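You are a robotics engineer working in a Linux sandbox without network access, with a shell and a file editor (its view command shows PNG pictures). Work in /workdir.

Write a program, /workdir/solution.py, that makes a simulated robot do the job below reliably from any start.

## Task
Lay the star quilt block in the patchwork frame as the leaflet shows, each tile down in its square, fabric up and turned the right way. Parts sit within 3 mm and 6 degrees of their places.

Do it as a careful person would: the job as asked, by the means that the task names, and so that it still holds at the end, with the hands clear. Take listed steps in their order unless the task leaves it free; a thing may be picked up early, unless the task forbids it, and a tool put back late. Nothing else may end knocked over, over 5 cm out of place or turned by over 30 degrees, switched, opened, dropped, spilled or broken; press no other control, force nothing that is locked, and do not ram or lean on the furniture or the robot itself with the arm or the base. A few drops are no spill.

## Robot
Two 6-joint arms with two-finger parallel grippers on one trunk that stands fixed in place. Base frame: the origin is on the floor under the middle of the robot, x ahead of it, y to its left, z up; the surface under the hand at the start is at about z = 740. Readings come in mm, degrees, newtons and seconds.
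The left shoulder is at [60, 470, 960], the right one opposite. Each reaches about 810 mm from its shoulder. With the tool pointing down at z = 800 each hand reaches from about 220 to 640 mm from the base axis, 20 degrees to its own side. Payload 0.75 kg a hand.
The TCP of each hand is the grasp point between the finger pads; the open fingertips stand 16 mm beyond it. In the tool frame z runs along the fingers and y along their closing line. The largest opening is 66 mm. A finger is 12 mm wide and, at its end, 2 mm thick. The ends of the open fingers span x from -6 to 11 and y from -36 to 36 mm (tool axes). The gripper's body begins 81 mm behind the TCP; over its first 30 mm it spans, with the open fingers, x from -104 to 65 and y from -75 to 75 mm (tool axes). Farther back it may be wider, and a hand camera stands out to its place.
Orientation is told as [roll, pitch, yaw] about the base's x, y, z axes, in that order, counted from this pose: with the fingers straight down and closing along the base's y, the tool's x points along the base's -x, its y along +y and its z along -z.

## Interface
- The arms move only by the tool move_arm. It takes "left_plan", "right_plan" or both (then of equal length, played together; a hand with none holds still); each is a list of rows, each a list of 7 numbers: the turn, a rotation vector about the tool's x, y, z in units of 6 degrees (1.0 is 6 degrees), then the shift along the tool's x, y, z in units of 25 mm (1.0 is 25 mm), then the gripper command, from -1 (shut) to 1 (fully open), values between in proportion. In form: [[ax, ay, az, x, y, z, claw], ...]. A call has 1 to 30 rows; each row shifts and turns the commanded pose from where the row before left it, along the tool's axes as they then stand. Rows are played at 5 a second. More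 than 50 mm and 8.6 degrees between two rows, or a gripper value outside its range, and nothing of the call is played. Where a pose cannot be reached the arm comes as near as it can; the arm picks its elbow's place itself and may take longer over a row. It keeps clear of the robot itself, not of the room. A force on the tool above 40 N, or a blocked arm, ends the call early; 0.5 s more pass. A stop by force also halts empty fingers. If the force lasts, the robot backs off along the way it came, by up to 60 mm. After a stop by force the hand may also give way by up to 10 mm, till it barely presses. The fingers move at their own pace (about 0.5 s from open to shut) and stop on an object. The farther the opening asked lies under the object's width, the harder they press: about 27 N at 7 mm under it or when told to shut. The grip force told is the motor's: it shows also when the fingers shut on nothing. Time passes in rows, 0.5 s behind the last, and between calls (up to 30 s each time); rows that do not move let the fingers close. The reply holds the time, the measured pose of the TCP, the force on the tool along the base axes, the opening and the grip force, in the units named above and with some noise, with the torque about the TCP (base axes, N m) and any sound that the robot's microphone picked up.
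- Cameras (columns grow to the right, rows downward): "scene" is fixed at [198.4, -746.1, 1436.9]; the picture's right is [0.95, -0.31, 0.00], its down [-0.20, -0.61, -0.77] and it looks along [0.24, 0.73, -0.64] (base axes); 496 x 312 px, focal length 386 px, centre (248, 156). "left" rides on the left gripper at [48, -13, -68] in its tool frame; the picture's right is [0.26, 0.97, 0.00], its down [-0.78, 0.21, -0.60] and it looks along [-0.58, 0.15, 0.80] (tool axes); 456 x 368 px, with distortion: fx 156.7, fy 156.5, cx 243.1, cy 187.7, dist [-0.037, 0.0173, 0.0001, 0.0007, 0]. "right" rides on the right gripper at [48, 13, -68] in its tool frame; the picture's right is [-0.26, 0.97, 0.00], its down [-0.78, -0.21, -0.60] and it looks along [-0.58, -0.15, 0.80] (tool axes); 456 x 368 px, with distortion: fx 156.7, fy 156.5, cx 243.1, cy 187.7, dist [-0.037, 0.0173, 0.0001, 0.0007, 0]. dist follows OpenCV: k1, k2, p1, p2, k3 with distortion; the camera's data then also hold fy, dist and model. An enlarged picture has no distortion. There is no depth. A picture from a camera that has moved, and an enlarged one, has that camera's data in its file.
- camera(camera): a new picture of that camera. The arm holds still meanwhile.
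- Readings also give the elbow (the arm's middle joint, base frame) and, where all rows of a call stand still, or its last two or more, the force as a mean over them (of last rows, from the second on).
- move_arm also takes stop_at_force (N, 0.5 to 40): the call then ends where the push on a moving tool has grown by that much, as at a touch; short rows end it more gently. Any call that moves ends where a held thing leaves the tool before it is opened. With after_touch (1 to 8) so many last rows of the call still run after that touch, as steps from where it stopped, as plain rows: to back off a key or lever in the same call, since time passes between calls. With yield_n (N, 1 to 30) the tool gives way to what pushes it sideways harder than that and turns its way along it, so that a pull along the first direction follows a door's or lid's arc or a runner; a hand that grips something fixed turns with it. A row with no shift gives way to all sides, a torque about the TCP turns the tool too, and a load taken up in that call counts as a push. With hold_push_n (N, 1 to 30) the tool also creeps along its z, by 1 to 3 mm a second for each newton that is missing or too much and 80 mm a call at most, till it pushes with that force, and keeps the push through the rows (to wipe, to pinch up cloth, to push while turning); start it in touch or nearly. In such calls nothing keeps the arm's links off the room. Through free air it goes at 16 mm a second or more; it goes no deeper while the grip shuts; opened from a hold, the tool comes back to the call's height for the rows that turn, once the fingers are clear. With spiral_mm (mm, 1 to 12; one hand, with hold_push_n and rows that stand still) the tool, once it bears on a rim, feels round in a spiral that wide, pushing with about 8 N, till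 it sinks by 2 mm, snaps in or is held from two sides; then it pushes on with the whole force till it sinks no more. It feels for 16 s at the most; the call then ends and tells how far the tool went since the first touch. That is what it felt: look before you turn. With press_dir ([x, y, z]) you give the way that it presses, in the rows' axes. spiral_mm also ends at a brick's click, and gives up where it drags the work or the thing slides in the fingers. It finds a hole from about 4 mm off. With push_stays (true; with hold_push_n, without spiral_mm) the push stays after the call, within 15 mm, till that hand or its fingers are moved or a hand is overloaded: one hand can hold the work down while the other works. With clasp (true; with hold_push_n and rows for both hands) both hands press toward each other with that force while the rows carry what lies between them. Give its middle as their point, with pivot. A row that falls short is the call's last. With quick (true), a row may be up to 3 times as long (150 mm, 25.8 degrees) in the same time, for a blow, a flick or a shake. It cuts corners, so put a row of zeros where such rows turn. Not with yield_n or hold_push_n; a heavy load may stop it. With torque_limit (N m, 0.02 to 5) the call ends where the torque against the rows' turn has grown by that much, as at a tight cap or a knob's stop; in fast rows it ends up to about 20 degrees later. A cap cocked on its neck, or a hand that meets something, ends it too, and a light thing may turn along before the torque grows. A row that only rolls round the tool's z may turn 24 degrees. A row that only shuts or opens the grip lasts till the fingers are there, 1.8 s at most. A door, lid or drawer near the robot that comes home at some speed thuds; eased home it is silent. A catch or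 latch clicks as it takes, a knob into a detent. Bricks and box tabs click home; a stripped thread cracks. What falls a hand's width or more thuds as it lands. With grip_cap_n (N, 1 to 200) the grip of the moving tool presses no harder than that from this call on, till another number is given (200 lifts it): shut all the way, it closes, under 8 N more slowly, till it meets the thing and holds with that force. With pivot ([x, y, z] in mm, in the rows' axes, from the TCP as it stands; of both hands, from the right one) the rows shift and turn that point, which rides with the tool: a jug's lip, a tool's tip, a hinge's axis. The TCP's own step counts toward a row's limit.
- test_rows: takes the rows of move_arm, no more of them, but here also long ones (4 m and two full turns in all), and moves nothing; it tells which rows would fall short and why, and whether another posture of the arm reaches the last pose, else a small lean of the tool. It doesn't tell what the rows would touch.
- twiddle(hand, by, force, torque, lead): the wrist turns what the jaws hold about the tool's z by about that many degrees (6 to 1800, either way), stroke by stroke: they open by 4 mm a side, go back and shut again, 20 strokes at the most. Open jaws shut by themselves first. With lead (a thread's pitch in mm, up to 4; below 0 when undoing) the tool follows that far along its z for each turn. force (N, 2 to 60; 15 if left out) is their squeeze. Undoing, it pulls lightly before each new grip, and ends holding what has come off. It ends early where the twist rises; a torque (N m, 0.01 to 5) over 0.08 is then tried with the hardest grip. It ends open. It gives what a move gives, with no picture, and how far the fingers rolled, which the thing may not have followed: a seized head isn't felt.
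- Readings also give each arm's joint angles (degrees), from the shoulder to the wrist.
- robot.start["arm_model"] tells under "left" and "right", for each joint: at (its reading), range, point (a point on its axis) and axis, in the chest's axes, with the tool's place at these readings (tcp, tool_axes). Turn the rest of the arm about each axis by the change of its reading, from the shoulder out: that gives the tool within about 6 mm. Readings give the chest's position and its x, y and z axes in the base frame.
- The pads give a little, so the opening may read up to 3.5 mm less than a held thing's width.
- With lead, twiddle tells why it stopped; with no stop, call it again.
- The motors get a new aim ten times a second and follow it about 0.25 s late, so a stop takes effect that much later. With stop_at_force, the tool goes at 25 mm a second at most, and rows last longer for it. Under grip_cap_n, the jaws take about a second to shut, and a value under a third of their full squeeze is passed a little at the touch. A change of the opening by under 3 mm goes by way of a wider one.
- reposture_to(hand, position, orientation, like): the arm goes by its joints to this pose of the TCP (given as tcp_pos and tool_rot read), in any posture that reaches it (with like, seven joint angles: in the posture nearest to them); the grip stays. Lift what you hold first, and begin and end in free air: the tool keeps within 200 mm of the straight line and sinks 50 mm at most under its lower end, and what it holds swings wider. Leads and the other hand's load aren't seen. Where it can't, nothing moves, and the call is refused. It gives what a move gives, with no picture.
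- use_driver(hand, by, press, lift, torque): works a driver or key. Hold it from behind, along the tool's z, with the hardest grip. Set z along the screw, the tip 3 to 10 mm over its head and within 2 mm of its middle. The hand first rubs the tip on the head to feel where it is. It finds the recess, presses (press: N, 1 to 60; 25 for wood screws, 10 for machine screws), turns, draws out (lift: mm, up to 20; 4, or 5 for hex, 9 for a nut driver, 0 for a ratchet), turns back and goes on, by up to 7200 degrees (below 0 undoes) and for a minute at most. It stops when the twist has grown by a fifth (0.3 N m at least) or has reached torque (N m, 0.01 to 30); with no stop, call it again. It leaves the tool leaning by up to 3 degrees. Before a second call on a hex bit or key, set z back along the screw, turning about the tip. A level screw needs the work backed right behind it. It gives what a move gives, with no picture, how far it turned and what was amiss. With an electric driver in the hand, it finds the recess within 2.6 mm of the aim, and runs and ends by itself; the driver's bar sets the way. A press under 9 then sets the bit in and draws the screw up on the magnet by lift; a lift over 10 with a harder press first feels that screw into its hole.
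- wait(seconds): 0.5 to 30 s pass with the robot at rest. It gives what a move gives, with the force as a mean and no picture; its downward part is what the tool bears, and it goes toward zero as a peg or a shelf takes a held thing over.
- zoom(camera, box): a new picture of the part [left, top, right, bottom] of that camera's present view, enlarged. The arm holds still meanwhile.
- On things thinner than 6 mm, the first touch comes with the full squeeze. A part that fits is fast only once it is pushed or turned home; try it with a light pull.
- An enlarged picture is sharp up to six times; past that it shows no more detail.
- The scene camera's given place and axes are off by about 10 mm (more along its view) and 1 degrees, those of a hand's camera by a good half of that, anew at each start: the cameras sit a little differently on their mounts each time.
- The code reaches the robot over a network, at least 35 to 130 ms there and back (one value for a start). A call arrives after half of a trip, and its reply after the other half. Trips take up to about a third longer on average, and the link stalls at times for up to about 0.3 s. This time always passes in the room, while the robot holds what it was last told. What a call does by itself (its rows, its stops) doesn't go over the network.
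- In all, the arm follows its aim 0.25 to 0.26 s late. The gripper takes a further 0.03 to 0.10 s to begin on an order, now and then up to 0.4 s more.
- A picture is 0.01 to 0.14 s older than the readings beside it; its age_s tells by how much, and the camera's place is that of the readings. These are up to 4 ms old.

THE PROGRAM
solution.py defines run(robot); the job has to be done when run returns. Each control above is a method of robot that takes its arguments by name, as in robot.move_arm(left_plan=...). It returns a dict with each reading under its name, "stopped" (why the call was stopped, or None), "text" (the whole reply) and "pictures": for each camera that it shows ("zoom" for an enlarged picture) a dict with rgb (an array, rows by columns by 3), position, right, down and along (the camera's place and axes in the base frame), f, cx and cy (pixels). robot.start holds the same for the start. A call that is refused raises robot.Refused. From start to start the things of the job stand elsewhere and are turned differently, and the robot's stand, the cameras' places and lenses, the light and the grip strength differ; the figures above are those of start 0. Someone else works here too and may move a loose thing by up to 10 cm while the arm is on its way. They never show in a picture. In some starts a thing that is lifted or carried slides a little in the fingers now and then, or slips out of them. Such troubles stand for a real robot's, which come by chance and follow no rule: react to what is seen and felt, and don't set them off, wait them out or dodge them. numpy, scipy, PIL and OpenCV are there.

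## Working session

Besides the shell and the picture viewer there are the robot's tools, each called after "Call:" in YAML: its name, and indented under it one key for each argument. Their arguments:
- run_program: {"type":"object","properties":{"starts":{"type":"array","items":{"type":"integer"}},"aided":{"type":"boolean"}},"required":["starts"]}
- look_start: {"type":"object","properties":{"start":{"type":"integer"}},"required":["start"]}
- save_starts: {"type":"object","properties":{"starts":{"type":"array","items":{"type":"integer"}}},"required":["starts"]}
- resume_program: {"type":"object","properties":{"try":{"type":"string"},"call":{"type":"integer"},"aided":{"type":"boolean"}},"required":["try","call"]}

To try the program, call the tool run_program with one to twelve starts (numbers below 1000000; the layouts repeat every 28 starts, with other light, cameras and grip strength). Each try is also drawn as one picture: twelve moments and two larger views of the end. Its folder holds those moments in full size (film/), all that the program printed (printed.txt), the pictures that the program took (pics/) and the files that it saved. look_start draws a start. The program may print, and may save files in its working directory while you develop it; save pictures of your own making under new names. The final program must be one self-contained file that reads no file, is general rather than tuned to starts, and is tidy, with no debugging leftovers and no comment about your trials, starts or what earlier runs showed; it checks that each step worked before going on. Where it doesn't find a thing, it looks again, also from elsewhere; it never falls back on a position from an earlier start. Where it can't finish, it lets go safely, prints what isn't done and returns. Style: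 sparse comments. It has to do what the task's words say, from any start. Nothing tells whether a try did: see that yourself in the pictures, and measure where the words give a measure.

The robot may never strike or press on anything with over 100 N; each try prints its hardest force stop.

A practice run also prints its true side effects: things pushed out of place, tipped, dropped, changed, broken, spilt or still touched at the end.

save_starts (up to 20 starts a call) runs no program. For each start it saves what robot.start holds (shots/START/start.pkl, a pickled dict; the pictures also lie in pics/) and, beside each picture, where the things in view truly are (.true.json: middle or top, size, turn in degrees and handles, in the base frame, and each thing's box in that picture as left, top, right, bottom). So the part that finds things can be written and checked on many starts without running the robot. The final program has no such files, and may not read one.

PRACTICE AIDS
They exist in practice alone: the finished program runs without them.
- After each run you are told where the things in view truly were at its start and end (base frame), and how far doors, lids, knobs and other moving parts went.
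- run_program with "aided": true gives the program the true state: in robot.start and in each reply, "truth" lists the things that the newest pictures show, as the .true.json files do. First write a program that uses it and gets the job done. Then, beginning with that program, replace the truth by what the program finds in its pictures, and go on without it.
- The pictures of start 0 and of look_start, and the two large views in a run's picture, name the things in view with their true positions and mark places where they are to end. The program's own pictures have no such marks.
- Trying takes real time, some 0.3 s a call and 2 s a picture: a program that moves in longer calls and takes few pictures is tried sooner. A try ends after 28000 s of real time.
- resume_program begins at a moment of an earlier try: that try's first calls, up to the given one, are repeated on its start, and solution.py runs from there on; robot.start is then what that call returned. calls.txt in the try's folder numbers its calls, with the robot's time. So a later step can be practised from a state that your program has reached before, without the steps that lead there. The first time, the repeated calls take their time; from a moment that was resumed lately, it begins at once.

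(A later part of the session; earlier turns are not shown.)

```bash
cd /workdir && cat s4_plan.py s5_hand.py
```

```text
# ---------------------------------------------------------------- planning

# The leaflet's block from above, far row first: each square's tile and the turn of its coloured half.
BLOCK = (((GREEN, 270), (RED, 90), (RED, 180), (GREEN, 180)),
         ((RED, 270), (YELLOW, 90), (YELLOW, 0), (RED, 0)),
         ((RED, 180), (YELLOW, 180), (YELLOW, 270), (RED, 90)),
         ((GREEN, 0), (RED, 0), (RED, 270), (GREEN, 90)))
SQUARES = [(kind, shift(-MIDDLES[row], -MIDDLES[column], THICK - DEPTH) @ about(2, float(turn)))
           for row, line in enumerate(BLOCK) for column, (kind, turn) in enumerate(line)]

# Grips: the tile's side, the hand's lean about the closing line (camera up) and the way off the middle.
SIDE, LEAN, OFF = np.array([(side, lean, off) for side in (0, 90, 180, 270) for lean, off in (
    (-18, -8), (-18, 0), (-9, 0), (0, 0), (9, 0), (18, 0), (18, 10), (27, 0), (27, 10), (36, 0), (36, 10))], float).T
GRIP_COST = (LEAN / np.where(LEAN > 0, 70, 25)) ** 2 + abs(OFF) / 50
# Ways to come at a tile: twisted, tilted, or gripping higher up.
TWIST, TILT, HIGHER = grid((0, 10, -10, 20, -20), (0, 5, -5), (0, 2.5)).T[:, :, None]
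# A green tile's rows of dots may run another way than in the leaflet only if there is no other way to lay it.
OTHER_TURN = 12.0
# Far squares are reached with the tile tipped, its low edge first.
TIPPING = np.array([0.0] + [s * a for a in range(4, 33, 4) for s in (1, -1)])
HOVER, CARRY, DROP = 45.0, 30.0, 2.0
PARTED, WIDEST = 58.0, 66.0
BODY = np.vstack([grid((-26, 20), (-76, -38, 0, 38, 76), (-86, -112)), grid((30, 60), (-30, 0, 30), [-84]),
                  grid((-50, 50), (-50, 50), [-215])]
                 + [grid([x], (-24, 0, 24), [z]) for x, z in ((-65, -97), (-109, -107), (-122, -127))])


class Tile:
    def __init__(self, kind, T):
        self.kind, self.T = kind, T
        self.square = self.seat = self.hold = None
        self.restings, self.pushes, self.failed = 0, 0, []

    def doubts(self, arm):
        """What speaks against each grip, for being like one that has failed on this tile."""
        return sum(0.5 * (SIDE == SIDE[g]) + (np.arange(len(SIDE)) == g) for a, g in self.failed if a is arm)


def hand_points(width):
    finger = finger_section(width, (0, 4, 8, 12, 17, 24, 34, 45))
    finger = np.vstack([finger, (finger[16:24] + finger[24:]) / 2, grid((-30, 26), (width / 2, width / 2 + 24), [-60])])
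    return np.vstack([finger, finger * (1, -1, 1), BODY])


class Room:
    """A map of the heights of all that the hand must keep clear of."""
    CELL, ORIGIN, CELLS = 2.0, np.array([0, -800]), (480, 800)

    def __init__(self, frame, tiles):
        x, y = np.indices(self.CELLS, np.float32) * self.CELL + np.float32(self.ORIGIN)[:, None, None]
        heights = np.full(self.CELLS, MAT_TOP - 3, np.float32)
        heights[(x < 170) & (abs(y) < 170)] = 1500
        (foot, right, _), (top, left, tall) = LEAFLET[0], LEAFLET[3]
        x, y = x - frame[0, 3], y - frame[1, 3]
        under = (x > foot - 5) & (y > right) & (y < left)
        heights[under] = MAT_TOP + 10 + (x[under] - foot + 5) * tall / (top - foot)
        solids = [apply(frame, grid((-OUTER, OUTER), (-OUTER, OUTER), [0]))] + [apply(t.T, TILE_BOX) for t in tiles]
        for corners in sorted(solids, key=lambda c: c[:, 2].max()):
            hull = cv2.convexHull(np.int32(np.round((corners[:, :2] - self.ORIGIN) / self.CELL))[:, ::-1].copy())
            cv2.fillConvexPoly(heights, hull, float(corners[:, 2].max()))
        self.near, self.wide = (cv2.dilate(heights, cv2.getStructuringElement(cv2.MORPH_ELLIPSE, (n, n)))
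                                for n in (3, 7))

    def clearance(self, T, points):
        """Least height of the points over the map, with a narrow and a wide margin."""
        P = apply(T, points)
        cell = np.clip(np.round((P[..., :2] - self.ORIGIN) / self.CELL).astype(int), 0, np.subtract(self.CELLS, 1))
        return [(P[..., 2] - heights[cell[..., 0], cell[..., 1]]).min(-1) for heights in (self.near, self.wide)]


def pose_cost(arm, room, T, width):
    """What speaks against the fingertips standing at these poses; infinite where they cannot."""
    cost = np.full(T.shape[:-2], np.inf)
    wrist = T[..., :3, 3] - 216 * T[..., :3, 2] - arm.shoulder
    near = np.linalg.norm(wrist, axis=-1) < 630
    if near.any():
        q = arm.solve(T[near], 4)
        spare = np.minimum(leeway(q), leeway(arm.solve(shift(z=HOVER) @ T[near], 3)))
        narrow, wide = room.clearance(T[near], hand_points(width))
        cost[near] = np.where((spare > 0.5) & (narrow > 2), 0.6 * (wide < 2) + np.maximum(1 - spare / 4, 0) ** 2
                              + np.maximum(1 - (q[:, 4] - LOWEST[4]) / 15, 0), np.inf)
    return cost


def grips(twist=0.0, tilt=0.0, higher=0.0):
    depth = 10 - 5 * np.sin(np.radians(abs(LEAN))) - HALF * np.sin(np.radians(abs(tilt))) - higher
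    return about(2, SIDE) @ shift(OFF, 0, -depth) @ about(2, twist) @ about(0, tilt) @ about(1, LEAN) @ DOWN


def opening(twist):
    return min(PARTED + 0.45 * abs(twist), WIDEST)


def tipped(side, angle):
    edge = about(2, side) @ shift(0, -np.sign(angle) * HALF, -THICK)
    return edge @ about(0, angle) @ inv(edge)


def tipping_cost(angle):
    return 0.5 * (angle != 0) + abs(angle) / 16 + (angle / 14) ** 2


def pick_costs(arm, room, T):
    """Costs of taking the tile at T, by way of approach and grip."""
    poses = T @ grips(TWIST, TILT, HIGHER)
    cost = (TWIST / 20) ** 2 + abs(TILT) / 7 + HIGHER / 5 + np.where(abs(OFF) + 0.45 * abs(TWIST) > 15, np.inf, 0)
    for twist in np.unique(abs(TWIST)):
        ways = abs(TWIST[:, 0]) == twist
        cost[ways] += pose_cost(arm, room, poses[ways], opening(twist))
    return cost + GRIP_COST


def lay_costs(arm, room, seat):
    """Costs of laying a tile into this seat, by grip."""
    angle = TIPPING[:, None]
    poses = shift(z=DEPTH + DROP) @ seat @ tipped(SIDE, angle) @ grips()
    return (pose_cost(arm, room, poses, PARTED) + tipping_cost(angle)).min(0)


def resting_places(arms, frame, tiles):
    """Poses on free parts of the mat where a tile can be put down to be gripped anew."""
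    places = apply(frame, grid(np.arange(-130, 131, 15), np.r_[-330:-174:15, 180:331:15], [0]))
    for tile in tiles:
        places = places[np.linalg.norm(places[:, :2] - tile.T[:2, 3], axis=1) > 76]
    reach = np.array([np.linalg.norm(places[:, :2] - arm.shoulder[:2], axis=1) for arm in arms])
    chosen = []
    for merit in [reach.max(0)] + [abs(r - best) for r in reach for best in (470, 560)]:
        for i in np.argsort(merit + 0.2 * abs(places[:, 1] - frame[1, 3])):
            if all(np.linalg.norm(places[i] - p) > 40 for p in chosen):
                chosen.append(places[i])
                break
    turns = about(2, np.arange(0, 360, 15.0))
    return np.reshape([shift(x, y, MAT_TOP + THICK + DROP) @ turns for x, y, _ in chosen], (-1, 4, 4))


def angles(T):
    return Rotation.from_matrix((T @ DOWN)[:3, :3]).as_euler("ZXY", degrees=True)


def route(arm, room, frame, start, goal, points, laden):
    """Joint readings along a free way between two poses; a held tile stays low and level where it can."""
    t = np.linspace(0, 1, 41)[:, None]
    a, b = angles(start), angles(goal)
    A, B = start[:3, 3], goal[:3, 3]
    turn = wrap(b[0] - a[0])
    vias = [(A + B) / 2] + [(frame[0, 3] + x, y * arm.side, max(A[2], B[2]))
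                            for x, y in grid((-135, -70, 0), (40, 130, 220, 310))]
    middle = np.interp(t, (0, 0.3, 0.7, 1), (0, 1, 1, 0))
    ends = np.array([start, goal])
    need = min(14, room.clearance(ends, points)[1].min() - 2)
    spare = min(0, leeway(arm.solve(ends)).min() - 0.3)
    ways = itertools.product((turn, turn - 360 * np.sign(turn)), vias, (0, 1), (0, 0.5, 1))
    for yaw, via, pause, upright in sorted(ways, key=lambda w: (
            np.linalg.norm(A - w[1]) + np.linalg.norm(B - w[1]) + 20 * w[2] + (600 if laden else 60) * w[3])):
        knots = (0, 0.3, 0.7, 1) if pause else (0, 0.5, 0.5, 1)
        at = np.stack([np.interp(t[:, 0], knots, p) for p in zip(A, via, via, B)], -1) + 40 * upright * middle * Z
        turned = np.interp(t, (0.25, 0.75), (0, 1)) if pause else t
        r = (a + turned * np.r_[yaw, b[1:] - a[1:]]) * (1 - upright * middle * (0, 1, 1))
        path = shift(*at.T) @ about(2, r[:, 0]) @ about(0, r[:, 1]) @ about(1, r[:, 2]) @ DOWN
        if abs(np.diff(arm.joints(path @ inv(TIPS))[:, 5])).max() > 200 and abs(yaw) > 40:
            continue
        q = arm.solve(path, 4)
        if (leeway(q).min() >= spare and abs(np.diff(q, axis=0)).max() < 30
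                and room.clearance(path, points)[1].min() >= need):
            return q
    return None


def viewpoint(arm, room, place, height, roll, lean, apart):
    """A pose that shows this place with about this wrist roll and lean, if asked well apart from another view."""
    yaws, leans, back = grid(np.arange(0, 360, 15), np.arange(-20, 41, 10), np.arange(0, 201, 25)).T
    toward = arm.shoulder[:2] - place[:2]
    x, y = (place[:2] + back[:, None] * toward / np.linalg.norm(toward)).T
    poses = shift(x, y, FRAME_TOP + height) @ about(2, yaws) @ about(1, leans) @ DOWN
    camera = (poses @ inv(TIPS) @ arm.mount)[:, :3]
    sight = poses[:, :3, 2] - 0.15 * poses[:, :3, 0]
    hit = camera[:, :, 3] + sight * ((FRAME_TOP - camera[:, 2, 3]) / sight[:, 2])[:, None]
    poses[:, :2, 3] += np.stack([x, y], -1) - hit[:, :2]
    q = arm.solve(poses, 3)
    cost = abs(q[:, 5] - roll) / 40 + abs(leans - lean) / 15 + back / 30
    if apart is not None:
        cost += np.maximum(70 - np.linalg.norm((arm.camera(q) - apart)[:, :2, 3], axis=1), 0) / 5
    cost[(leeway(q) < 3) | (q[:, 4] < 25) | (room.clearance(poses, hand_points(WIDEST))[1] < 35)] = np.inf
    return poses[cost.argmin()] if np.isfinite(cost.min()) else None


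def pressing_pose(arm, room, spot, way):
    """The cost and the pose in which the shut fingers best press on this spot and draw along the way."""
    yaws, leans = grid(np.arange(0, 360, 15), np.arange(0, 51, 10)).T
    poses = shift(*spot) @ about(2, yaws) @ about(1, leans) @ DOWN @ shift(np.minimum(leans, 5))
    cost = leans / 30 + sum(pose_cost(arm, room, shift(*at) @ poses, 0) for at in (0 * way, way))
    cost[np.isfinite(cost) & (leeway(arm.solve(shift(z=-10) @ poses, 3)) < 0)] = np.inf
    return cost.min(), poses[cost.argmin()]


def drags(arms, frame, tiles, tile):
    """Ways to draw a tile that no grip reaches, best first."""
    room = Room(frame, [t for t in tiles if t is not tile])
    if any(np.isfinite(pick_costs(arm, room, tile.T).min()) for arm in arms):
        return []
    turns, lengths = grid(np.arange(0, 360, 30), (20, 45)).T
    outline, ranked = TILE_EDGES[0] - THICK * Z, []
    for way in about(2, turns)[:, :3, 0] * lengths[:, None]:
        poses = shift(*np.linspace(0.4, 1, 4) * way[:, None]) @ tile.T
        if room.clearance(poses, outline)[0].min() > -6:
            cost = min(min(pick_costs(arm, room, poses[-1]).min(), 20) for arm in arms)
            ranked.append((cost + min(np.linalg.norm(poses[-1, :3, 3] - arm.shoulder) for arm in arms) / 40, way))
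    return [way for _, way in sorted(ranked, key=lambda r: r[0])]


def covers(tile, seat):
    local = abs(inv(seat) @ tile.T)[:2]
    return (local[:, 3] < HALF + 2 + HALF * local[:, :2].sum(1)).all()


def plan_moves(arms, frame, tiles, kind, squares):
    """The next moves toward filling these squares, best first: (arm, tile, grip, square or resting pose)."""
    loose = [t for t in tiles if t.square is None]
    seats = [frame @ SQUARES[s][1] for s in squares]
    blockers = [[t for t in loose if covers(t, seat)] for seat in seats]
    own = [t for t in loose if t.kind == kind]
    picks = {}
    for tile in set(own + sum(blockers, [])):
        room = Room(frame, [t for t in tiles if t is not tile])
        picks[tile] = np.array([pick_costs(arm, room, tile.T).min(0) + tile.doubts(arm) for arm in arms])
        if any(t.T[2, 3] > tile.T[2, 3] + 4 and covers(t, tile.T) for t in loose):
            picks[tile] += 50
    lays = []
    for seat, inside in zip(seats, blockers):
        room = Room(frame, [t for t in tiles if t not in inside])
        cost = np.array([lay_costs(arm, room, seat) for arm in arms])
        any_turn = np.tile(cost.reshape(2, 4, -1).min(1), 4) + OTHER_TURN
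        lays.append(np.minimum(cost, any_turn) if kind == GREEN else cost)
    places, room = resting_places(arms, frame, tiles), Room(frame, tiles)
    rests = np.stack([pose_cost(arm, room, places[:, None] @ grips(), PARTED) for arm in arms], 1)

    def moves(tile, onward, square=None):
        costs = [picks[tile] + rests + onward[:, None, None] + 1.2 + 2 * tile.restings]
        if square is not None:
            costs.append((picks[tile] + lays[square])[None])
        costs = np.concatenate(costs)
        best = np.transpose(np.unravel_index(np.argsort(costs, None)[:4], costs.shape))
        return [(costs[p, a, g], arms[a], tile, g, places[p] if p < len(places) else squares[square])
                for p, a, g in best if np.isfinite(costs[p, a, g])]

    table = [[moves(tile, (rests + GRIP_COST + lays[s]).min((1, 2), initial=np.inf), s)
              if all(t is tile for t in blockers[s]) else [] for s in range(len(squares))] for tile in own]
    costs = np.reshape([[m[0][0] if m else 99 for m in row] for row in table], (len(own), len(squares)))
    pairs = sorted(zip(*linear_sum_assignment(costs)), key=lambda p: (not blockers[p[1]], -lays[p[1]].min()))
    ranked = [m for i, s in pairs for m in table[i][s]]
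    clearing = [m for tile in sum(blockers, []) for m in moves(tile, np.zeros(len(places)))]
    return [m[1:] for m in ranked + clearing]


# ---------------------------------------------------------------- moving

# How far each joint's command must lead its reading: against gravity, and against friction.
LEAD = np.array([0, -1.25, -0.3, 0, -0.2, 0])
FRICTION = np.array([0.15, 0.95, 0.55, 0.25, 0.35, 0.3])
ROW = np.array([6, 6, 6, 25, 25, 25])
EMPTY, PRESS = 40.0, 8.0


class Stopped(Exception):
    """A motion ended before its time, or the tile left the fingers."""


def offset(A, B):
    """Turn and shift that lead from pose A to pose B, in the base's axes."""
    return (gap(A, B).reshape(B.shape[:-2] + (2, 3)) @ A[:3, :3].T).reshape(B.shape[:-2] + (6,))


class Hand(Arm):
    """An arm that is driven through the robot's controls."""

    def __init__(self, robot, name):
        super().__init__(name, robot.start)
        self.robot = robot
        self.opening, self.holding, self.parked, self.stopped, self.white = WIDEST, False, False, False, None
        self.note(robot.start)
        self.aim, self.way = self.q, np.zeros(6)
        self.home = shift(300, 450 * self.side, 940) @ DOWN

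    @property
    def at(self):
        return self.tips(self.q)

    def note(self, reply):
        self.q = self.joints(self.reading(reply))
        self.width, self.angles = reply[self.name + "_grip_width"], reply[self.name + "_joint angles"]
        LOG.append(("note", self.name, reply["time_s"], self.q, getattr(self, "aim", None), self.width, reply[self.name + "_contact_force"], reply[self.name + "_finger_force"], reply.get("stopped")))  #DBG

    def send(self, steps):
        rows = [[*map(float, step / ROW), 2 * self.opening / WIDEST - 1] for step in steps]
        self.parked = False
        for k in range(0, len(rows), 30):
            try:
                reply = self.robot.move_arm(**{self.name + "_plan": rows[k:k + 30]})
                self.note(reply)
            except self.robot.Refused as refusal:
                reply = {"stopped": str(refusal)}
            lost = self.holding and self.width < EMPTY
            if lost or reply["stopped"]:
                self.holding, self.stopped = self.holding and not lost, True
                raise Stopped(reply["stopped"])

    def play(self, *legs):
        """Leads the command along these paths of the joints, and lets the arm come to rest."""
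        rows = []
        for leg in legs:
            path = np.clip(np.vstack([self.aim, leg]), LOWEST - 2.5, HIGHEST + (2, 0.6, 2, 2, 2, 2))
            turns, shifts = np.linalg.norm(gap(self.tool(path[:-1]), self.tool(path[1:])).reshape(-1, 2, 3), axis=2).T
            effort = np.r_[0, np.cumsum(np.max([turns / 7, shifts / 28, abs(np.diff(path, axis=0)).max(1) / 9], 0))]
            ticks = np.linspace(0, effort[-1], int(effort[-1]) + 2)
            poses = self.tool(np.stack([np.interp(ticks, effort, joint) for joint in path.T], -1))
            rows += list(gap(poses[:-1], poses[1:]))
            self.aim = path[-1]
        self.send(rows + [np.zeros(6)] * 3)

    def travel(self, path):
        aims = []
        for before, q in zip([self.q, *path], path):
            self.way = np.where(abs(q - before) > 0.02, np.sign(q - before), self.way)
            aims.append(q + LEAD + FRICTION * self.way)
        self.play(aims)

    def kicked(self, dq):
        """The command from which the joints can turn by dq: those that change their way get a start."""
        turned = (np.sign(dq) != self.way) & (abs(dq) > FRICTION / 4)
        self.way = np.where(turned, np.sign(dq), self.way)
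        lead = self.aim - self.q + 0.7 * turned * self.way * FRICTION
        return self.q + np.clip(lead, LEAD - 2 * FRICTION - 1, LEAD + 2 * FRICTION + 1)

    def slide(self, T):
        """A short, nearly straight move."""
        dq = self.solve(T) - self.q
        start = self.kicked(dq)
        if abs(dq[1]) > 0.3:
            start[1] = self.q[1] + LEAD[1] + FRICTION[1] * np.sign(dq[1])
        self.play(start, start + dq / 2, start + dq)

    def settle(self, T, across, upright, rounds=10):
        """Corrects the arm till the fingertips stand at T within these margins; tells whether they do."""
        for k in range(rounds + 1):
            miss = offset(self.at, T)
            ease = 1 + max(k - 3, 0) / 8
            height_fits = abs(miss[5]) < upright * ease
            LOG.append(("miss", k, miss))  #DBG
            if height_fits and np.hypot(*miss[3:5]) < across * ease and abs(miss[2]) < 1.3 * across * ease:
                return True
            if k < rounds:
                J = offset(self.at, self.tips(self.q + np.eye(6) / 10)).T * 10
                weight = np.square([0.4, 0.4, 1, 1, 1, 0.15 if height_fits else 0.6])
                damping = np.square([0.5, 4, 3, 0.5, 0.5, 0.3] if height_fits else [0.5, 1.2, 1.5, 0.5, 0.5, 0.3])
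                dq = np.linalg.solve((J.T * weight) @ J + np.diag(damping), J.T @ (weight * miss))
                self.play(self.kicked(dq) + dq)
        return False

    def rise(self, height):
        goal = shift(z=height) @ self.at
        for _ in range(3):
            if goal[2, 3] - self.at[2, 3] > 6:
                self.slide(goal)

    def grip(self, opening):
        self.opening, self.holding = opening, False
        self.send(np.zeros((3, 6)))

    def press(self, T, way):
        """Presses down at T with the soft joints' own spring, and draws the fingertips along the way."""
        self.slide(shift(z=-PRESS) @ T)
        dq = self.solve(shift(*way) @ self.at) - self.q
        turned = FRICTION * (np.sign(dq) - self.way) * (1, 0, 1, 1, 1, 1) / 2
        self.play(*(self.aim + turned + dq * part for part in np.linspace(0, 1, 5)))

    def restart(self, tool):
        """Goes to this pose of the tool by the robot's own way, which makes the command known again."""
        turn = Rotation.from_matrix((tool @ DOWN)[:3, :3]).as_euler("xyz", degrees=True)
        try:
            reply = self.robot.reposture_to(hand=self.name, position=tool[:3, 3].tolist(), orientation=turn.tolist(),
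                                            like=list(map(float, self.angles)))
            self.note(reply)
            self.aim = self.q if reply["stopped"] else self.joints(tool)
        except self.robot.Refused:
            say("REFUSED")  #DBG
            self.aim = self.q
        self.way = np.zeros(6)

    def recover(self):
        """Backs away upward after a stop."""
        self.send([np.r_[0, 0, 0, 20 * self.tool(self.q)[2, :3]]] * 3 + [np.zeros(6)] * 2)
        self.restart(self.tool(np.clip(self.q, LOWEST + 2, HIGHEST - 2)))
        self.stopped = False

    def picture(self):
        return self.robot.camera(camera=self.name)["pictures"][self.name]
```

```bash
cd /workdir && cat s6_job.py
```

```text
# ---------------------------------------------------------------- the job

# Views of the work: place from the frame's middle (ahead, to the arm's side), height, wrist roll and lean.
SURVEY = ((-50, 20, 150, 30, 10), (-60, 60, 80, 90, 0), (0, 40, 90, 150, 25), (40, 0, 80, 100, 30),
          (-70, -20, 50, 20, -10), (0, 60, 60, -30, 20), (-40, 40, 110, -80, 0), (30, 0, 70, -120, 35),
          (-50, 50, 60, -160, 10), (70, 200, 130, -100, 20), (-70, 200, 130, -50, 0), (0, 270, 150, 0, 10))
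INSPECTION = ((-70, 70, 60, 20, 0), (60, 70, 60, -100, 25), (0, 10, 60, 110, 20))
HUNT = grid((-130, -20, 100), (30, 190, 330))
WORK_AREA = shift(480, 30, FRAME_TOP)
MOST_STEPS = 70


def clear_views(views, kind, T):
    return sorted((v for v in views if likeness(v, kind, T)[1] > 0.8), key=lambda v: distance(v.T, T))[:3]


def nearest_seat(kind, seat, T):
    """The seat, for a green tile in the turn that is nearest to T."""
    return seat @ about(2, 90 * np.round(heading(inv(seat) @ T) / 90)) if kind == GREEN else seat


class Prints:
    """The three fabrics' prints, learnt from tiles that lie flat on the mat, and the measuring of tiles by them."""

    def __init__(self):
        self.sums, self.weights = [0, 0, 0], [0, 0, 0]

    def __getitem__(self, kind):
        return np.float32(self.sums[kind] / self.weights[kind])

    def learn(self, view, kind, T):
        seen, free = face(view, T)
        weight = (100 / distance(view.T, T)) ** 6 * (1 if slope(T) < 2 else 1e-3) * (1 if free.all() else 1e-3)
        self.sums[kind] += weight * seen
        self.weights[kind] += weight

    def measure(self, views, kind, guess, tilt):
        """The pose of a tile that is thought to lie at the guess; None if the views show no such tile there."""
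        fit = outline = fit_tile(views, kind, guess, (tilt, tilt, 10, 10, 10, tilt), (5, 5, 3, 2, 1.5))
        score = max(likeness(view, kind, fit.T)[0] for view in views)
        LOG.append(("measure", kind, guess, fit.T, fit.share, score, len(views), distance(views[0].T, guess)))  #DBG
        if score < 0.35 or distance(fit.T, guess) > 30:
            return None
        if kind == GREEN:
            turns = fit.T @ about(2, np.arange(0, 360, 90.0))
            dots = [agreement(views, T, green_dots()) for T in turns]
            LOG.append(("dots", dots))  #DBG
            fit.T = turns[np.argmax(np.add(dots, (0.1, 0, 0, 0)))]
        for start in (outline.T, nearest_seat(kind, guess, outline.T)) if self.weights[kind] else ():
            fine = fit_print(views, self[kind], start, (max(tilt, 3), max(tilt, 3), 5, 5, 5, 5))
            LOG.append(("print", gap(start, fine.T), fine.agreement))  #DBG
            if fine.agreement > 0.8:
                fit = fine
                break
        if fit is outline and fit.share < 0.45:
            return None
        on_mat = abs(fit.T[2, 3] - MAT_TOP - THICK) < 3 and slope(fit.T) < 2 and distance(fit.T, outline.T) < 1.5
        if on_mat or not self.weights[kind]:
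            self.learn(views[0], kind, level(outline.T, outline.T[2, 3]) if on_mat else outline.T)
        return level(fit.T, fit.T[2, 3]) if slope(fit.T) < min(1 + np.hypot(*fit.doubt[:2]), 3.5) else fit.T


class Job:
    def __init__(self, robot):
        self.hands = [Hand(robot, name) for name in ("left", "right")]
        self.hand = self.hands[0]
        self.frame, self.tiles, self.prints = WORK_AREA, [], Prints()
        self.shots, self.surveys = [], 0
        self.calibrated = self.frame_known = self.inspected = False

    def room(self, but=None):
        return Room(self.frame, [tile for tile in self.tiles if tile is not but])

    def seat(self, square):
        return self.frame @ SQUARES[square][1]

    def seated(self):
        return [tile for tile in self.tiles if tile.square is not None]

    def empty(self):
        return [s for s in range(len(SQUARES)) if all(tile.square != s for tile in self.tiles)]

    def way_to(self, hand, start, goal, tile=None, hold=None):
        points = hand_points(WIDEST)
        if tile is not None:
            points = np.vstack([hand_points(2 * HALF), apply(inv(hold), TILE_BOX)])
        return route(hand, self.room(tile), self.frame, start, goal, points, tile is not None)

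    def go(self, goal, tile=None):
        path = self.way_to(self.hand, self.hand.at, goal, tile, tile and tile.hold)
        if path is not None:
            self.hand.travel(path)
        return path is not None

    def go_to_see(self, place, height, roll, lean, apart=None):
        goal = viewpoint(self.hand, self.room(), place, height, roll, lean, apart)
        self.hand.opening = max(self.hand.opening, PARTED)
        return goal is not None and self.go(goal)

    def park(self):
        hand = self.hand
        if not hand.parked and not self.go(hand.home):
            hand.rise(60)
            hand.restart(hand.home @ inv(TIPS))
        hand.parked = True

    def use(self, hand):
        if hand is not self.hand:
            self.park()
            self.hand = hand

    def tour(self, stations):
        """Brings first the hand in use and then the other to each of these views of the work."""
        for hand in sorted(self.hands, key=lambda h: h is not self.hand):
            self.use(hand)
            for ahead, aside, height, roll, lean in stations:
                if self.go_to_see(self.frame[:2, 3] + (ahead, hand.side * aside), height, -hand.side * roll, lean):
                    yield hand

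    def view(self, hand, q, picture, width=WIDEST):
        white = np.percentile(picture["rgb"], 88, (0, 1)) if hand.white is None else hand.white
        solids = [(hand.tips(q), solid) for solid in finger_solids(width)] + [(self.frame, LEAFLET)]
        return View(picture, hand.camera(q), white).without(solids)

    def look(self):
        hand = self.hand
        hand.picture = (lambda p: lambda: p)(hand.picture())  #DBG
        LOG.append(("look", __import__("sys")._getframe(1).f_code.co_name, hand.name, hand.q, hand.width, hand.picture(), hand.faults, hand.mount, hand.white, self.frame, [(t.kind, t.T, t.square, t.seat) for t in self.tiles], hand.shoulder, copy.deepcopy(self.prints.__dict__) if len(LOG) % 5 == 0 else None))  #DBG
        return self.view(hand, hand.q, hand.__dict__.pop("picture")(), hand.width)  #DBG
        return self.view(hand, hand.q, hand.picture(), hand.width)

    def survey(self):
        """Finds the frame, the arms' faults and the tiles from many views."""
        self.surveys += 1
        sightings = []
        for hand in self.hands:
            hand.restart(hand.home @ inv(TIPS))
            hand.parked = True
        whites = {hand: [] for hand in self.hands}
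        for hand in self.tour(SURVEY):
            self.shots.append((hand, hand.q, hand.picture()))
            view = self.view(*self.shots[-1])
            if len(whites[hand]) < 5:
                fit = fit_frame(view, search_frame(view, self.frame), (8, 8, 8, 40, 40, 40), (14, 14, 9, 6, 4, 2, 2))
            else:
                fit = fit_frame(view, self.frame, (4, 4, 4, 15, 15, 15), (14, 9, 6, 4, 2, 2))
            LOG.append(("survey", hand.name, hand.q, self.shots[-1][2], hand.mount, fit.T, fit.count, fit.share))  #DBG
            if fit.count > 100 and fit.share > 0.5:
                sightings.append((hand, hand.q, inv(view.T) @ fit.T, fit.information))
                whites[hand].append(rail_colour(view, fit.T))
                hand.white = np.median(whites[hand], 0)
                self.frame, _ = calibrate(self.hands, sightings)
        sightings = []
        for hand, q, picture in self.shots:
            view = self.view(hand, q, picture)
            fit = fit_frame(view, self.frame, (2, 2, 2, 6, 6, 6), (6, 4, 2, 2))
            if fit.count > 80 and fit.share > 0.5:
                sightings.append((hand, q, inv(view.T) @ fit.T, fit.information))
        if all(sum(s[0] is hand for s in sightings) >= 6 for hand in self.hands):
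            self.frame, misses = calibrate(self.hands, sightings)
            say("frame", self.frame[:2, 3], len(self.shots), len(misses), np.median(misses), misses.max())  #DBG
            self.calibrated = self.frame_known = np.median(misses) < 4
        if self.calibrated:
            self.take_stock([self.view(*shot) for shot in self.shots], self.frame[:2, 3], (260, 460))
            say("tiles", np.bincount([t.kind for t in self.tiles]))  #DBG
        else:
            self.shots = []

    def take_stock(self, views, middle, half, heights=(MAT_TOP,), hints=()):
        """Brings the list of loose tiles about this place up to date."""
        for tile in list(self.tiles):
            clear = clear_views(views, tile.kind, tile.T)
            if clear and tile.square is None and (abs(tile.T[:2, 3] - middle) <= half).all():
                T = self.prints.measure(clear, tile.kind, tile.T, 1.5 if slope(tile.T) < 1 else 8)
                if T is None:
                    say("gone", tile.kind, tile.T[:3, 3])  #DBG
                    self.tiles.remove(tile)
                else:
                    tile.T = T

        def new(kind, T):
            return all(distance(T, t.T) > 14 and (t.kind != kind or distance(T, t.T) > 36 or T[2, 3] > t.T[2, 3] + 7)
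                       for t in self.tiles)

        for kind, T in [found for height in heights for found in spot_tiles(views, middle, half, height)] + list(hints):
            clear = clear_views(views, kind, T) if new(kind, T) else []
            T = self.prints.measure(clear, kind, T, 8) if clear else None
            if T is not None and new(kind, T):
                self.tiles.append(Tile(kind, T))
                say("new" if len(views) > 5 else "found", kind, T[:3, 3], heading(T), slope(T))  #DBG

    def hunt(self, kind):
        """Looks over the table, nearest first, till all tiles of this kind are known."""
        here = self.hand.at[:2, 3]
        places = [(hand, self.frame[:2, 3] + p * (1, hand.side)) for hand in self.hands for p in HUNT]
        places.sort(key=lambda p: np.linalg.norm(p[1] - here) + 150 * (p[0] is not self.hand))
        hints = [(kind, self.seat(s)) for s in self.empty() if SQUARES[s][0] == kind]
        for hand, place in [(self.hand, here)] + places:
            if sum(t.kind == kind for t in self.tiles) >= sum(k == kind for k, _ in SQUARES):
                return
            self.use(hand)
            if self.go_to_see(place, 110, hand.q[5], 10):
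                self.take_stock([self.look()], place, (140, 140), (MAT_TOP, MAT_TOP + 20), hints)

    def check_frame(self, view, guess=None):
        """Measures anew where the frame lies, as it slides easily; tells whether the view shows it."""
        solids = [(tile.T, TILE_BOX) for tile in self.tiles if tile.square is None]
        marks = [(tile.seat, self.prints[tile.kind]) for tile in self.seated()]
        guess = level(self.frame if guess is None else guess, FRAME_TOP)
        for turn, way, reaches in ((2, 4, (6, 4, 2, 1.5)), (6, 15, (14, 14, 9, 9, 6, 4, 2, 1.5))):
            fit = fit_frame(view, guess, (0.25, 0.25, turn, way, way, 1), reaches, solids, marks)
            LOG.append(("frame", self.frame, fit.T, fit.count, fit.share, fit.doubt))  #DBG
            self.frame_known = fit.count >= 20 and fit.share > 0.55
            if self.frame_known:
                self.frame = fit.T
                for tile in self.seated():
                    tile.T = self.frame @ tile.seat
                break
            say("frame not seen", fit.count, fit.share)  #DBG
        return self.frame_known

    def find_frame(self):
        for _ in self.tour(SURVEY[:4]):
            view = self.look()
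            if self.check_frame(view, search_frame(view, self.frame, [(t.kind, t.seat) for t in self.seated()])):
                return True
        return False

    def approach(self, hand, tile, grip):
        """The best hold for this grip on the tile and the opening that it needs, or None."""
        costs = pick_costs(hand, self.room(tile), tile.T)[:, grip]
        way = costs.argmin()
        return (grips(TWIST, TILT, HIGHER)[way, grip], opening(TWIST[way, 0])) if np.isfinite(costs[way]) else None

    def release_pose(self, hand, tile, hold, goal, last=None):
        """Where the held tile is best let go, for a square or a resting pose; None if out of reach."""
        if np.ndim(goal):
            turn = np.array([0.0, 10, -10, 20, -20])
            poses, cost = goal @ about(2, turn), abs(turn) / 10
        else:
            turn, side, angle = grid(range(0, 360 if tile.kind == GREEN else 90, 90), (0, 90), TIPPING).T
            poses = shift(z=DEPTH + DROP) @ self.seat(goal) @ about(2, turn) @ tipped(side, angle)
            cost = tipping_cost(angle) + OTHER_TURN * (turn != 0)
        cost = cost + pose_cost(hand, self.room(tile), poses @ hold, PARTED)
        if last is not None:
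            cost += abs(gap(last, poses)[:, :3]).max(1) > 2
        return poses[cost.argmin()] if np.isfinite(cost.min()) else None

    def possible(self, hand, tile, grip, goal):
        take = self.approach(hand, tile, grip)
        release = take and self.release_pose(hand, tile, take[0], goal)
        if release is None:
            return False
        over = shift(z=HOVER) @ tile.T @ take[0]
        return (self.way_to(hand, hand.at if hand is self.hand else hand.home, over) is not None
                and self.way_to(hand, over, shift(z=CARRY) @ release @ take[0], tile, take[0]) is not None)

    def pick(self, tile, grip):
        """Takes the tile up; tells whether the hand holds it."""
        hand, planned = self.hand, tile.T
        hold, hand.opening = self.approach(hand, tile, grip)
        if not self.go(shift(z=HOVER) @ tile.T @ hold):
            return False
        hand.slide(shift(z=26) @ tile.T @ hold)
        self.take_stock([self.look()], planned[:2, 3], (90, 90))
        stayed = tile in self.tiles and distance(tile.T, planned) < 10 and abs(gap(planned, tile.T)[2]) < 20
        take = self.approach(hand, tile, grip) if stayed else None
        if take is not None:
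            hold, hand.opening = take
            hand.slide(shift(z=16) @ tile.T @ hold)
            if hand.settle(shift(z=16) @ tile.T @ hold, 2, 4):
                hand.slide(shift(z=1) @ tile.T @ hold)
                if hand.settle(tile.T @ hold, 1.8, 1.8):
                    tile.hold = hold = inv(tile.T) @ hand.at
                    hand.grip(0)
                    hand.holding = abs(hand.width - 2 * HALF - 1) < 5.5
        say("pick", hand.name, tile.kind, planned[:2, 3], SIDE[grip], LEAN[grip], OFF[grip], gap(grips()[grip], hold), "w", hand.width, hand.holding)  #DBG
        if not hand.holding:
            tile.hold = None
            hand.grip(max(hand.opening, PARTED))
        hand.rise(tile.T[2, 3] + HOVER - 8 - hand.at[2, 3])
        return hand.holding

    def measure_hold(self, view, tile):
        """Finds how the tile sits in the fingers; tells whether the picture shows it."""
        bare = copy.copy(view)
        bare.free = np.ones_like(view.free)
        tips, fits = self.hand.at, []
        for swung, across, out in grid((0, 18, -18), (0, 6, -6, 12, -12), (0, 6)):
            guess = tips @ shift(across, 0, out) @ about(1, swung) @ inv(tile.hold)
            fits.append(fit_print([bare], self.prints[tile.kind], guess, (8, 8, 8, 8, 8, 6)))
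            LOG.append(("hold", tile.hold, inv(fits[-1].T) @ tips, fits[-1].share, fits[-1].agreement, fits[-1].doubt))  #DBG
            if fits[-1].agreement > 0.9:
                break
        best = max(fits, key=lambda fit: fit.agreement)
        if best.agreement > 0.7:
            if abs(gap(tile.hold, inv(best.T) @ tips)).max() > 5: say("  slid", gap(tile.hold, inv(best.T) @ tips), "%.2f" % best.agreement)  #DBG
            tile.T, tile.hold = best.T, inv(best.T) @ tips
        return best.agreement > 0.7

    def lay(self, tile, goal):
        """Carries the held tile to a square or resting pose; tells whether it can be let go there."""
        hand, resting = self.hand, np.ndim(goal) > 0
        release = self.release_pose(hand, tile, tile.hold, goal)
        if release is None or not self.go(shift(z=CARRY) @ release @ tile.hold, tile):
            return False
        hand.slide(shift(z=18) @ release @ tile.hold)
        for attempt in range(7):
            view = self.look()
            if not self.measure_hold(view, tile) or not (resting or self.check_frame(view)):
                return False
            release = self.release_pose(hand, tile, tile.hold, goal, release)
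            if release is None:
                return False
            if TEST: release = TEST(self, "release", tile, goal, release)  #DBG
            miss, aim = offset(tile.T, release), release @ tile.hold
            say("  lay", attempt, "tip %.0f" % slope(release), miss)  #DBG
            if abs(miss[3:5]).max() + 0.3 * abs(miss[2]) < (5 if resting else 1 + attempt / 7) and abs(miss[5]) < 3.5:
                return True
            if miss[5] < -6 or np.hypot(*miss[3:5]) > 5 or abs(miss[:3]).max() > 4:
                hand.slide(shift(z=12) @ aim)
                hand.settle(shift(z=12) @ aim, 2, 4, 3)
                hand.slide(shift(z=1) @ aim)
            hand.settle(aim, 2 if resting else 0.7, 2.5)
        return False

    def put_back(self, tile, origin):
        """Brings the held tile down where it was taken, or else on a free part of the mat."""
        hand = self.hand
        hand.rise(FRAME_TOP + HOVER - hand.at[2, 3])
        places = np.vstack([[shift(z=DROP) @ origin], resting_places(self.hands, self.frame, self.tiles)])
        costs = pose_cost(hand, self.room(tile), places @ tile.hold, PARTED) + 3 * (np.arange(len(places)) > 0)
        for place in places[np.argsort(costs)[:8]]:
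            if self.go(shift(z=HOVER) @ place @ tile.hold, tile):
                hand.slide(shift(z=4) @ place @ tile.hold)
                hand.settle(place @ tile.hold, 2, 2.5)
                tile.T = shift(z=-DROP) @ place
                return

    def move(self, tile, grip, goal):
        """Takes a tile to a square or resting pose, or else puts it down again."""
        hand = self.hand
        tile.failed.append((hand, grip))
        if not self.pick(tile, grip):
            return
        origin = tile.T
        try:
            laid = self.lay(tile, goal)
        except Stopped:
            say("STOP in lay", hand.width, hand.holding)  #DBG
            if not hand.holding:
                raise
            hand.recover()
            laid = False
        if not laid:
            say("put back")  #DBG
            self.put_back(tile, origin)
        hand.grip(PARTED)
        tile.hold, tile.pushes = None, 0
        hand.rise(HOVER)
        if laid and np.ndim(goal):
            tile.T, tile.restings, tile.failed = level(tile.T, MAT_TOP + THICK), tile.restings + 1, []
        elif laid:
            tile.T = nearest_seat(tile.kind, self.seat(goal), tile.T)
            self.check_seat(tile, goal)

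    def push(self, tile, way):
        """Presses on the tile's higher side with shut fingers and draws it along; tells whether a hand could."""
        uphill = tile.T[2, :3] * (1, 1, 0)
        spot = apply(tile.T, [12 * uphill / max(np.linalg.norm(uphill), 0.05)])[0]
        choices = [(*pressing_pose(hand, self.room(tile), spot, way), hand) for hand in self.hands]
        cost, T, hand = min(choices, key=lambda c: c[0] + (c[2] is not self.hand))
        tile.pushes += 1
        say("push", hand.name, tile.kind, spot, way, cost, slope(T @ DOWN))  #DBG
        if not np.isfinite(cost):
            return False
        self.use(hand)
        if not self.go(shift(z=HOVER) @ T):
            return False
        hand.grip(0)
        hand.slide(shift(z=8) @ T)
        hand.settle(shift(z=6) @ T, 2, 3)
        hand.press(T, way)
        say("  pressed", offset(T, hand.at), LOG[-1][6])  #DBG
        hand.rise(HOVER)
        hand.grip(PARTED)
        return True

    def frame_view(self):
        """A list of the present view, its pose given in the frame's axes; empty if it does not show the frame."""
        view = self.look()
        if not self.check_frame(view):
            return []
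        view.T = inv(self.frame) @ view.T
        return [view]

    def judge(self, views, tile, square):
        """Notes from views in the frame's axes whether the tile lies down in its square, or how else it lies."""
        guess = inv(self.frame) @ tile.T
        seat = nearest_seat(tile.kind, SQUARES[square][1], guess)
        for start in (guess, *(seat @ shift(x, y, 2) for x, y in grid((0, 7, -7), (0, 7, -7)))):
            fit = fit_print(views, self.prints[tile.kind], start, (6, 6, 8, 8, 8, 6))
            if fit.agreement > 0.75:
                break
        else:
            say("  NOT SEEN", square)  #DBG
            self.tiles.remove(tile)
            return
        miss, raised = gap(seat, fit.T), apply(inv(seat) @ fit.T, TILE_BOX)[:, 2].max()
        say("  seat", square, miss, "up", raised, "%.2f" % fit.agreement, len(views), "turn", heading(inv(SQUARES[square][1]) @ seat))  #DBG
        tile.T, tile.square = self.frame @ fit.T, None
        if raised < 2 and abs(miss[3:5]).max() < 2.5:
            tile.square, tile.seat = square, seat @ pose(Z * miss[2], (*np.clip(miss[3:5], -1, 1), 0))
        if tile.square is None: say("  NOT SEATED")  #DBG

    def check_seat(self, tile, square):
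        """Looks from two sides whether the tile lies down in its square."""
        hand, relative = self.hand, inv(self.frame) @ tile.T
        views = self.frame_view()
        for _ in range(2):
            if len(views) < 2 and self.go_to_see(tile.T[:2, 3], 55, hand.q[5], 10, hand.camera(hand.q)):
                views += self.frame_view()
        tile.T, self.inspected = self.frame @ relative, False
        if views:
            self.judge(views, tile, square)

    def inspect(self):
        """Looks over the whole block once more."""
        views = [view for _ in self.tour(INSPECTION) for view in self.frame_view()]
        say("inspect", len(views))  #DBG
        for tile in self.seated():
            clear = clear_views(views, tile.kind, tile.seat)
            if clear:
                self.judge(clear, tile, tile.square)
        self.inspected = True

    def nudge(self, kind, squares, near, tries):
        """Helps a tile that lies this near its square down into it; tells whether there was one."""
        for tile, square in itertools.product(self.tiles, squares):
            miss = offset(tile.T, nearest_seat(kind, self.seat(square), tile.T))
            if (tile.kind == kind and tile.square is None and tile.pushes < tries
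                    and np.hypot(*miss[3:5]) < near and abs(miss[2]) < 0.7 * near):
                way = miss[3:] * (1, 1, 0)
                if self.push(tile, way + 2 * way / max(np.linalg.norm(way), 1)):
                    self.check_seat(tile, square)
                    return True
        return False

    def advance(self, kind, squares):
        """Makes the best move toward filling these squares; tells whether there was one."""
        for hand, tile, grip, goal in plan_moves(self.hands, self.frame, self.tiles, kind, squares):
            if self.possible(hand, tile, grip, goal):
                self.use(hand)
                self.move(tile, grip, goal)
                return True
        return False

    def loosen(self, kind):
        """Draws a tile that no grip reaches to a better place; tells whether there was one."""
        for tile in self.tiles:
            if tile.kind == kind and tile.square is None and tile.pushes < 8:
                for way in drags(self.hands, self.frame, self.tiles, tile)[:3]:
                    if self.push(tile, way):
                        place = tile.T[:2, 3]
                        if self.go_to_see(place, 70, self.hand.q[5], 10):
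                            self.take_stock([self.look()], place, (90, 90), (MAT_TOP, MAT_TOP + 20))
                        return True
        return False

    def step(self):
        """Does the next thing that is to be done; tells whether there was one."""
        if not self.calibrated:
            self.survey()
            return self.calibrated or self.surveys < 3
        if not self.frame_known and not self.find_frame():
            return False
        if not self.empty() and not self.inspected:
            self.inspect()
        empty = self.empty()
        if not empty:
            return False
        kind = min(SQUARES[s][0] for s in empty)
        squares = [s for s in empty if SQUARES[s][0] == kind]
        self.hunt(kind)
        if TEST and TEST(self, "step", kind, squares, None): return True  #DBG
        return (self.nudge(kind, squares, 8, 2) or self.advance(kind, squares)
                or self.nudge(kind, squares, 30, 6) or self.loosen(kind))

    def recover(self):
        """After a stop: lets go of what may be held, which is then sought anew, and backs away."""
        hand = self.hand
        self.tiles = [tile for tile in self.tiles if tile.hold is None]
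        if hand.width > EMPTY:
            hand.grip(max(hand.opening, PARTED))
        hand.recover()

    def work(self):
        for count in range(MOST_STEPS + 4):
            try:
                if self.hand.stopped:
                    self.recover()
                if count >= MOST_STEPS or not self.step():
                    self.park()
                    break
            except Stopped:
                say("STOP", __import__("sys").exc_info()[1], self.hand.at[:3, 3], self.hand.width)  #DBG
                continue
        if not self.calibrated:
            print("Not done: the frame was not found.")
        else:
            for square in self.empty():
                print(f"Not done: no {NAMES[SQUARES[square][0]]} tile is down in row {square // 4 + 1} from the far "
                      f"side, square {square % 4 + 1} from the left.")


def run(robot):
    return dbg(Job, robot)  #DBG
    Job(robot).work()
```

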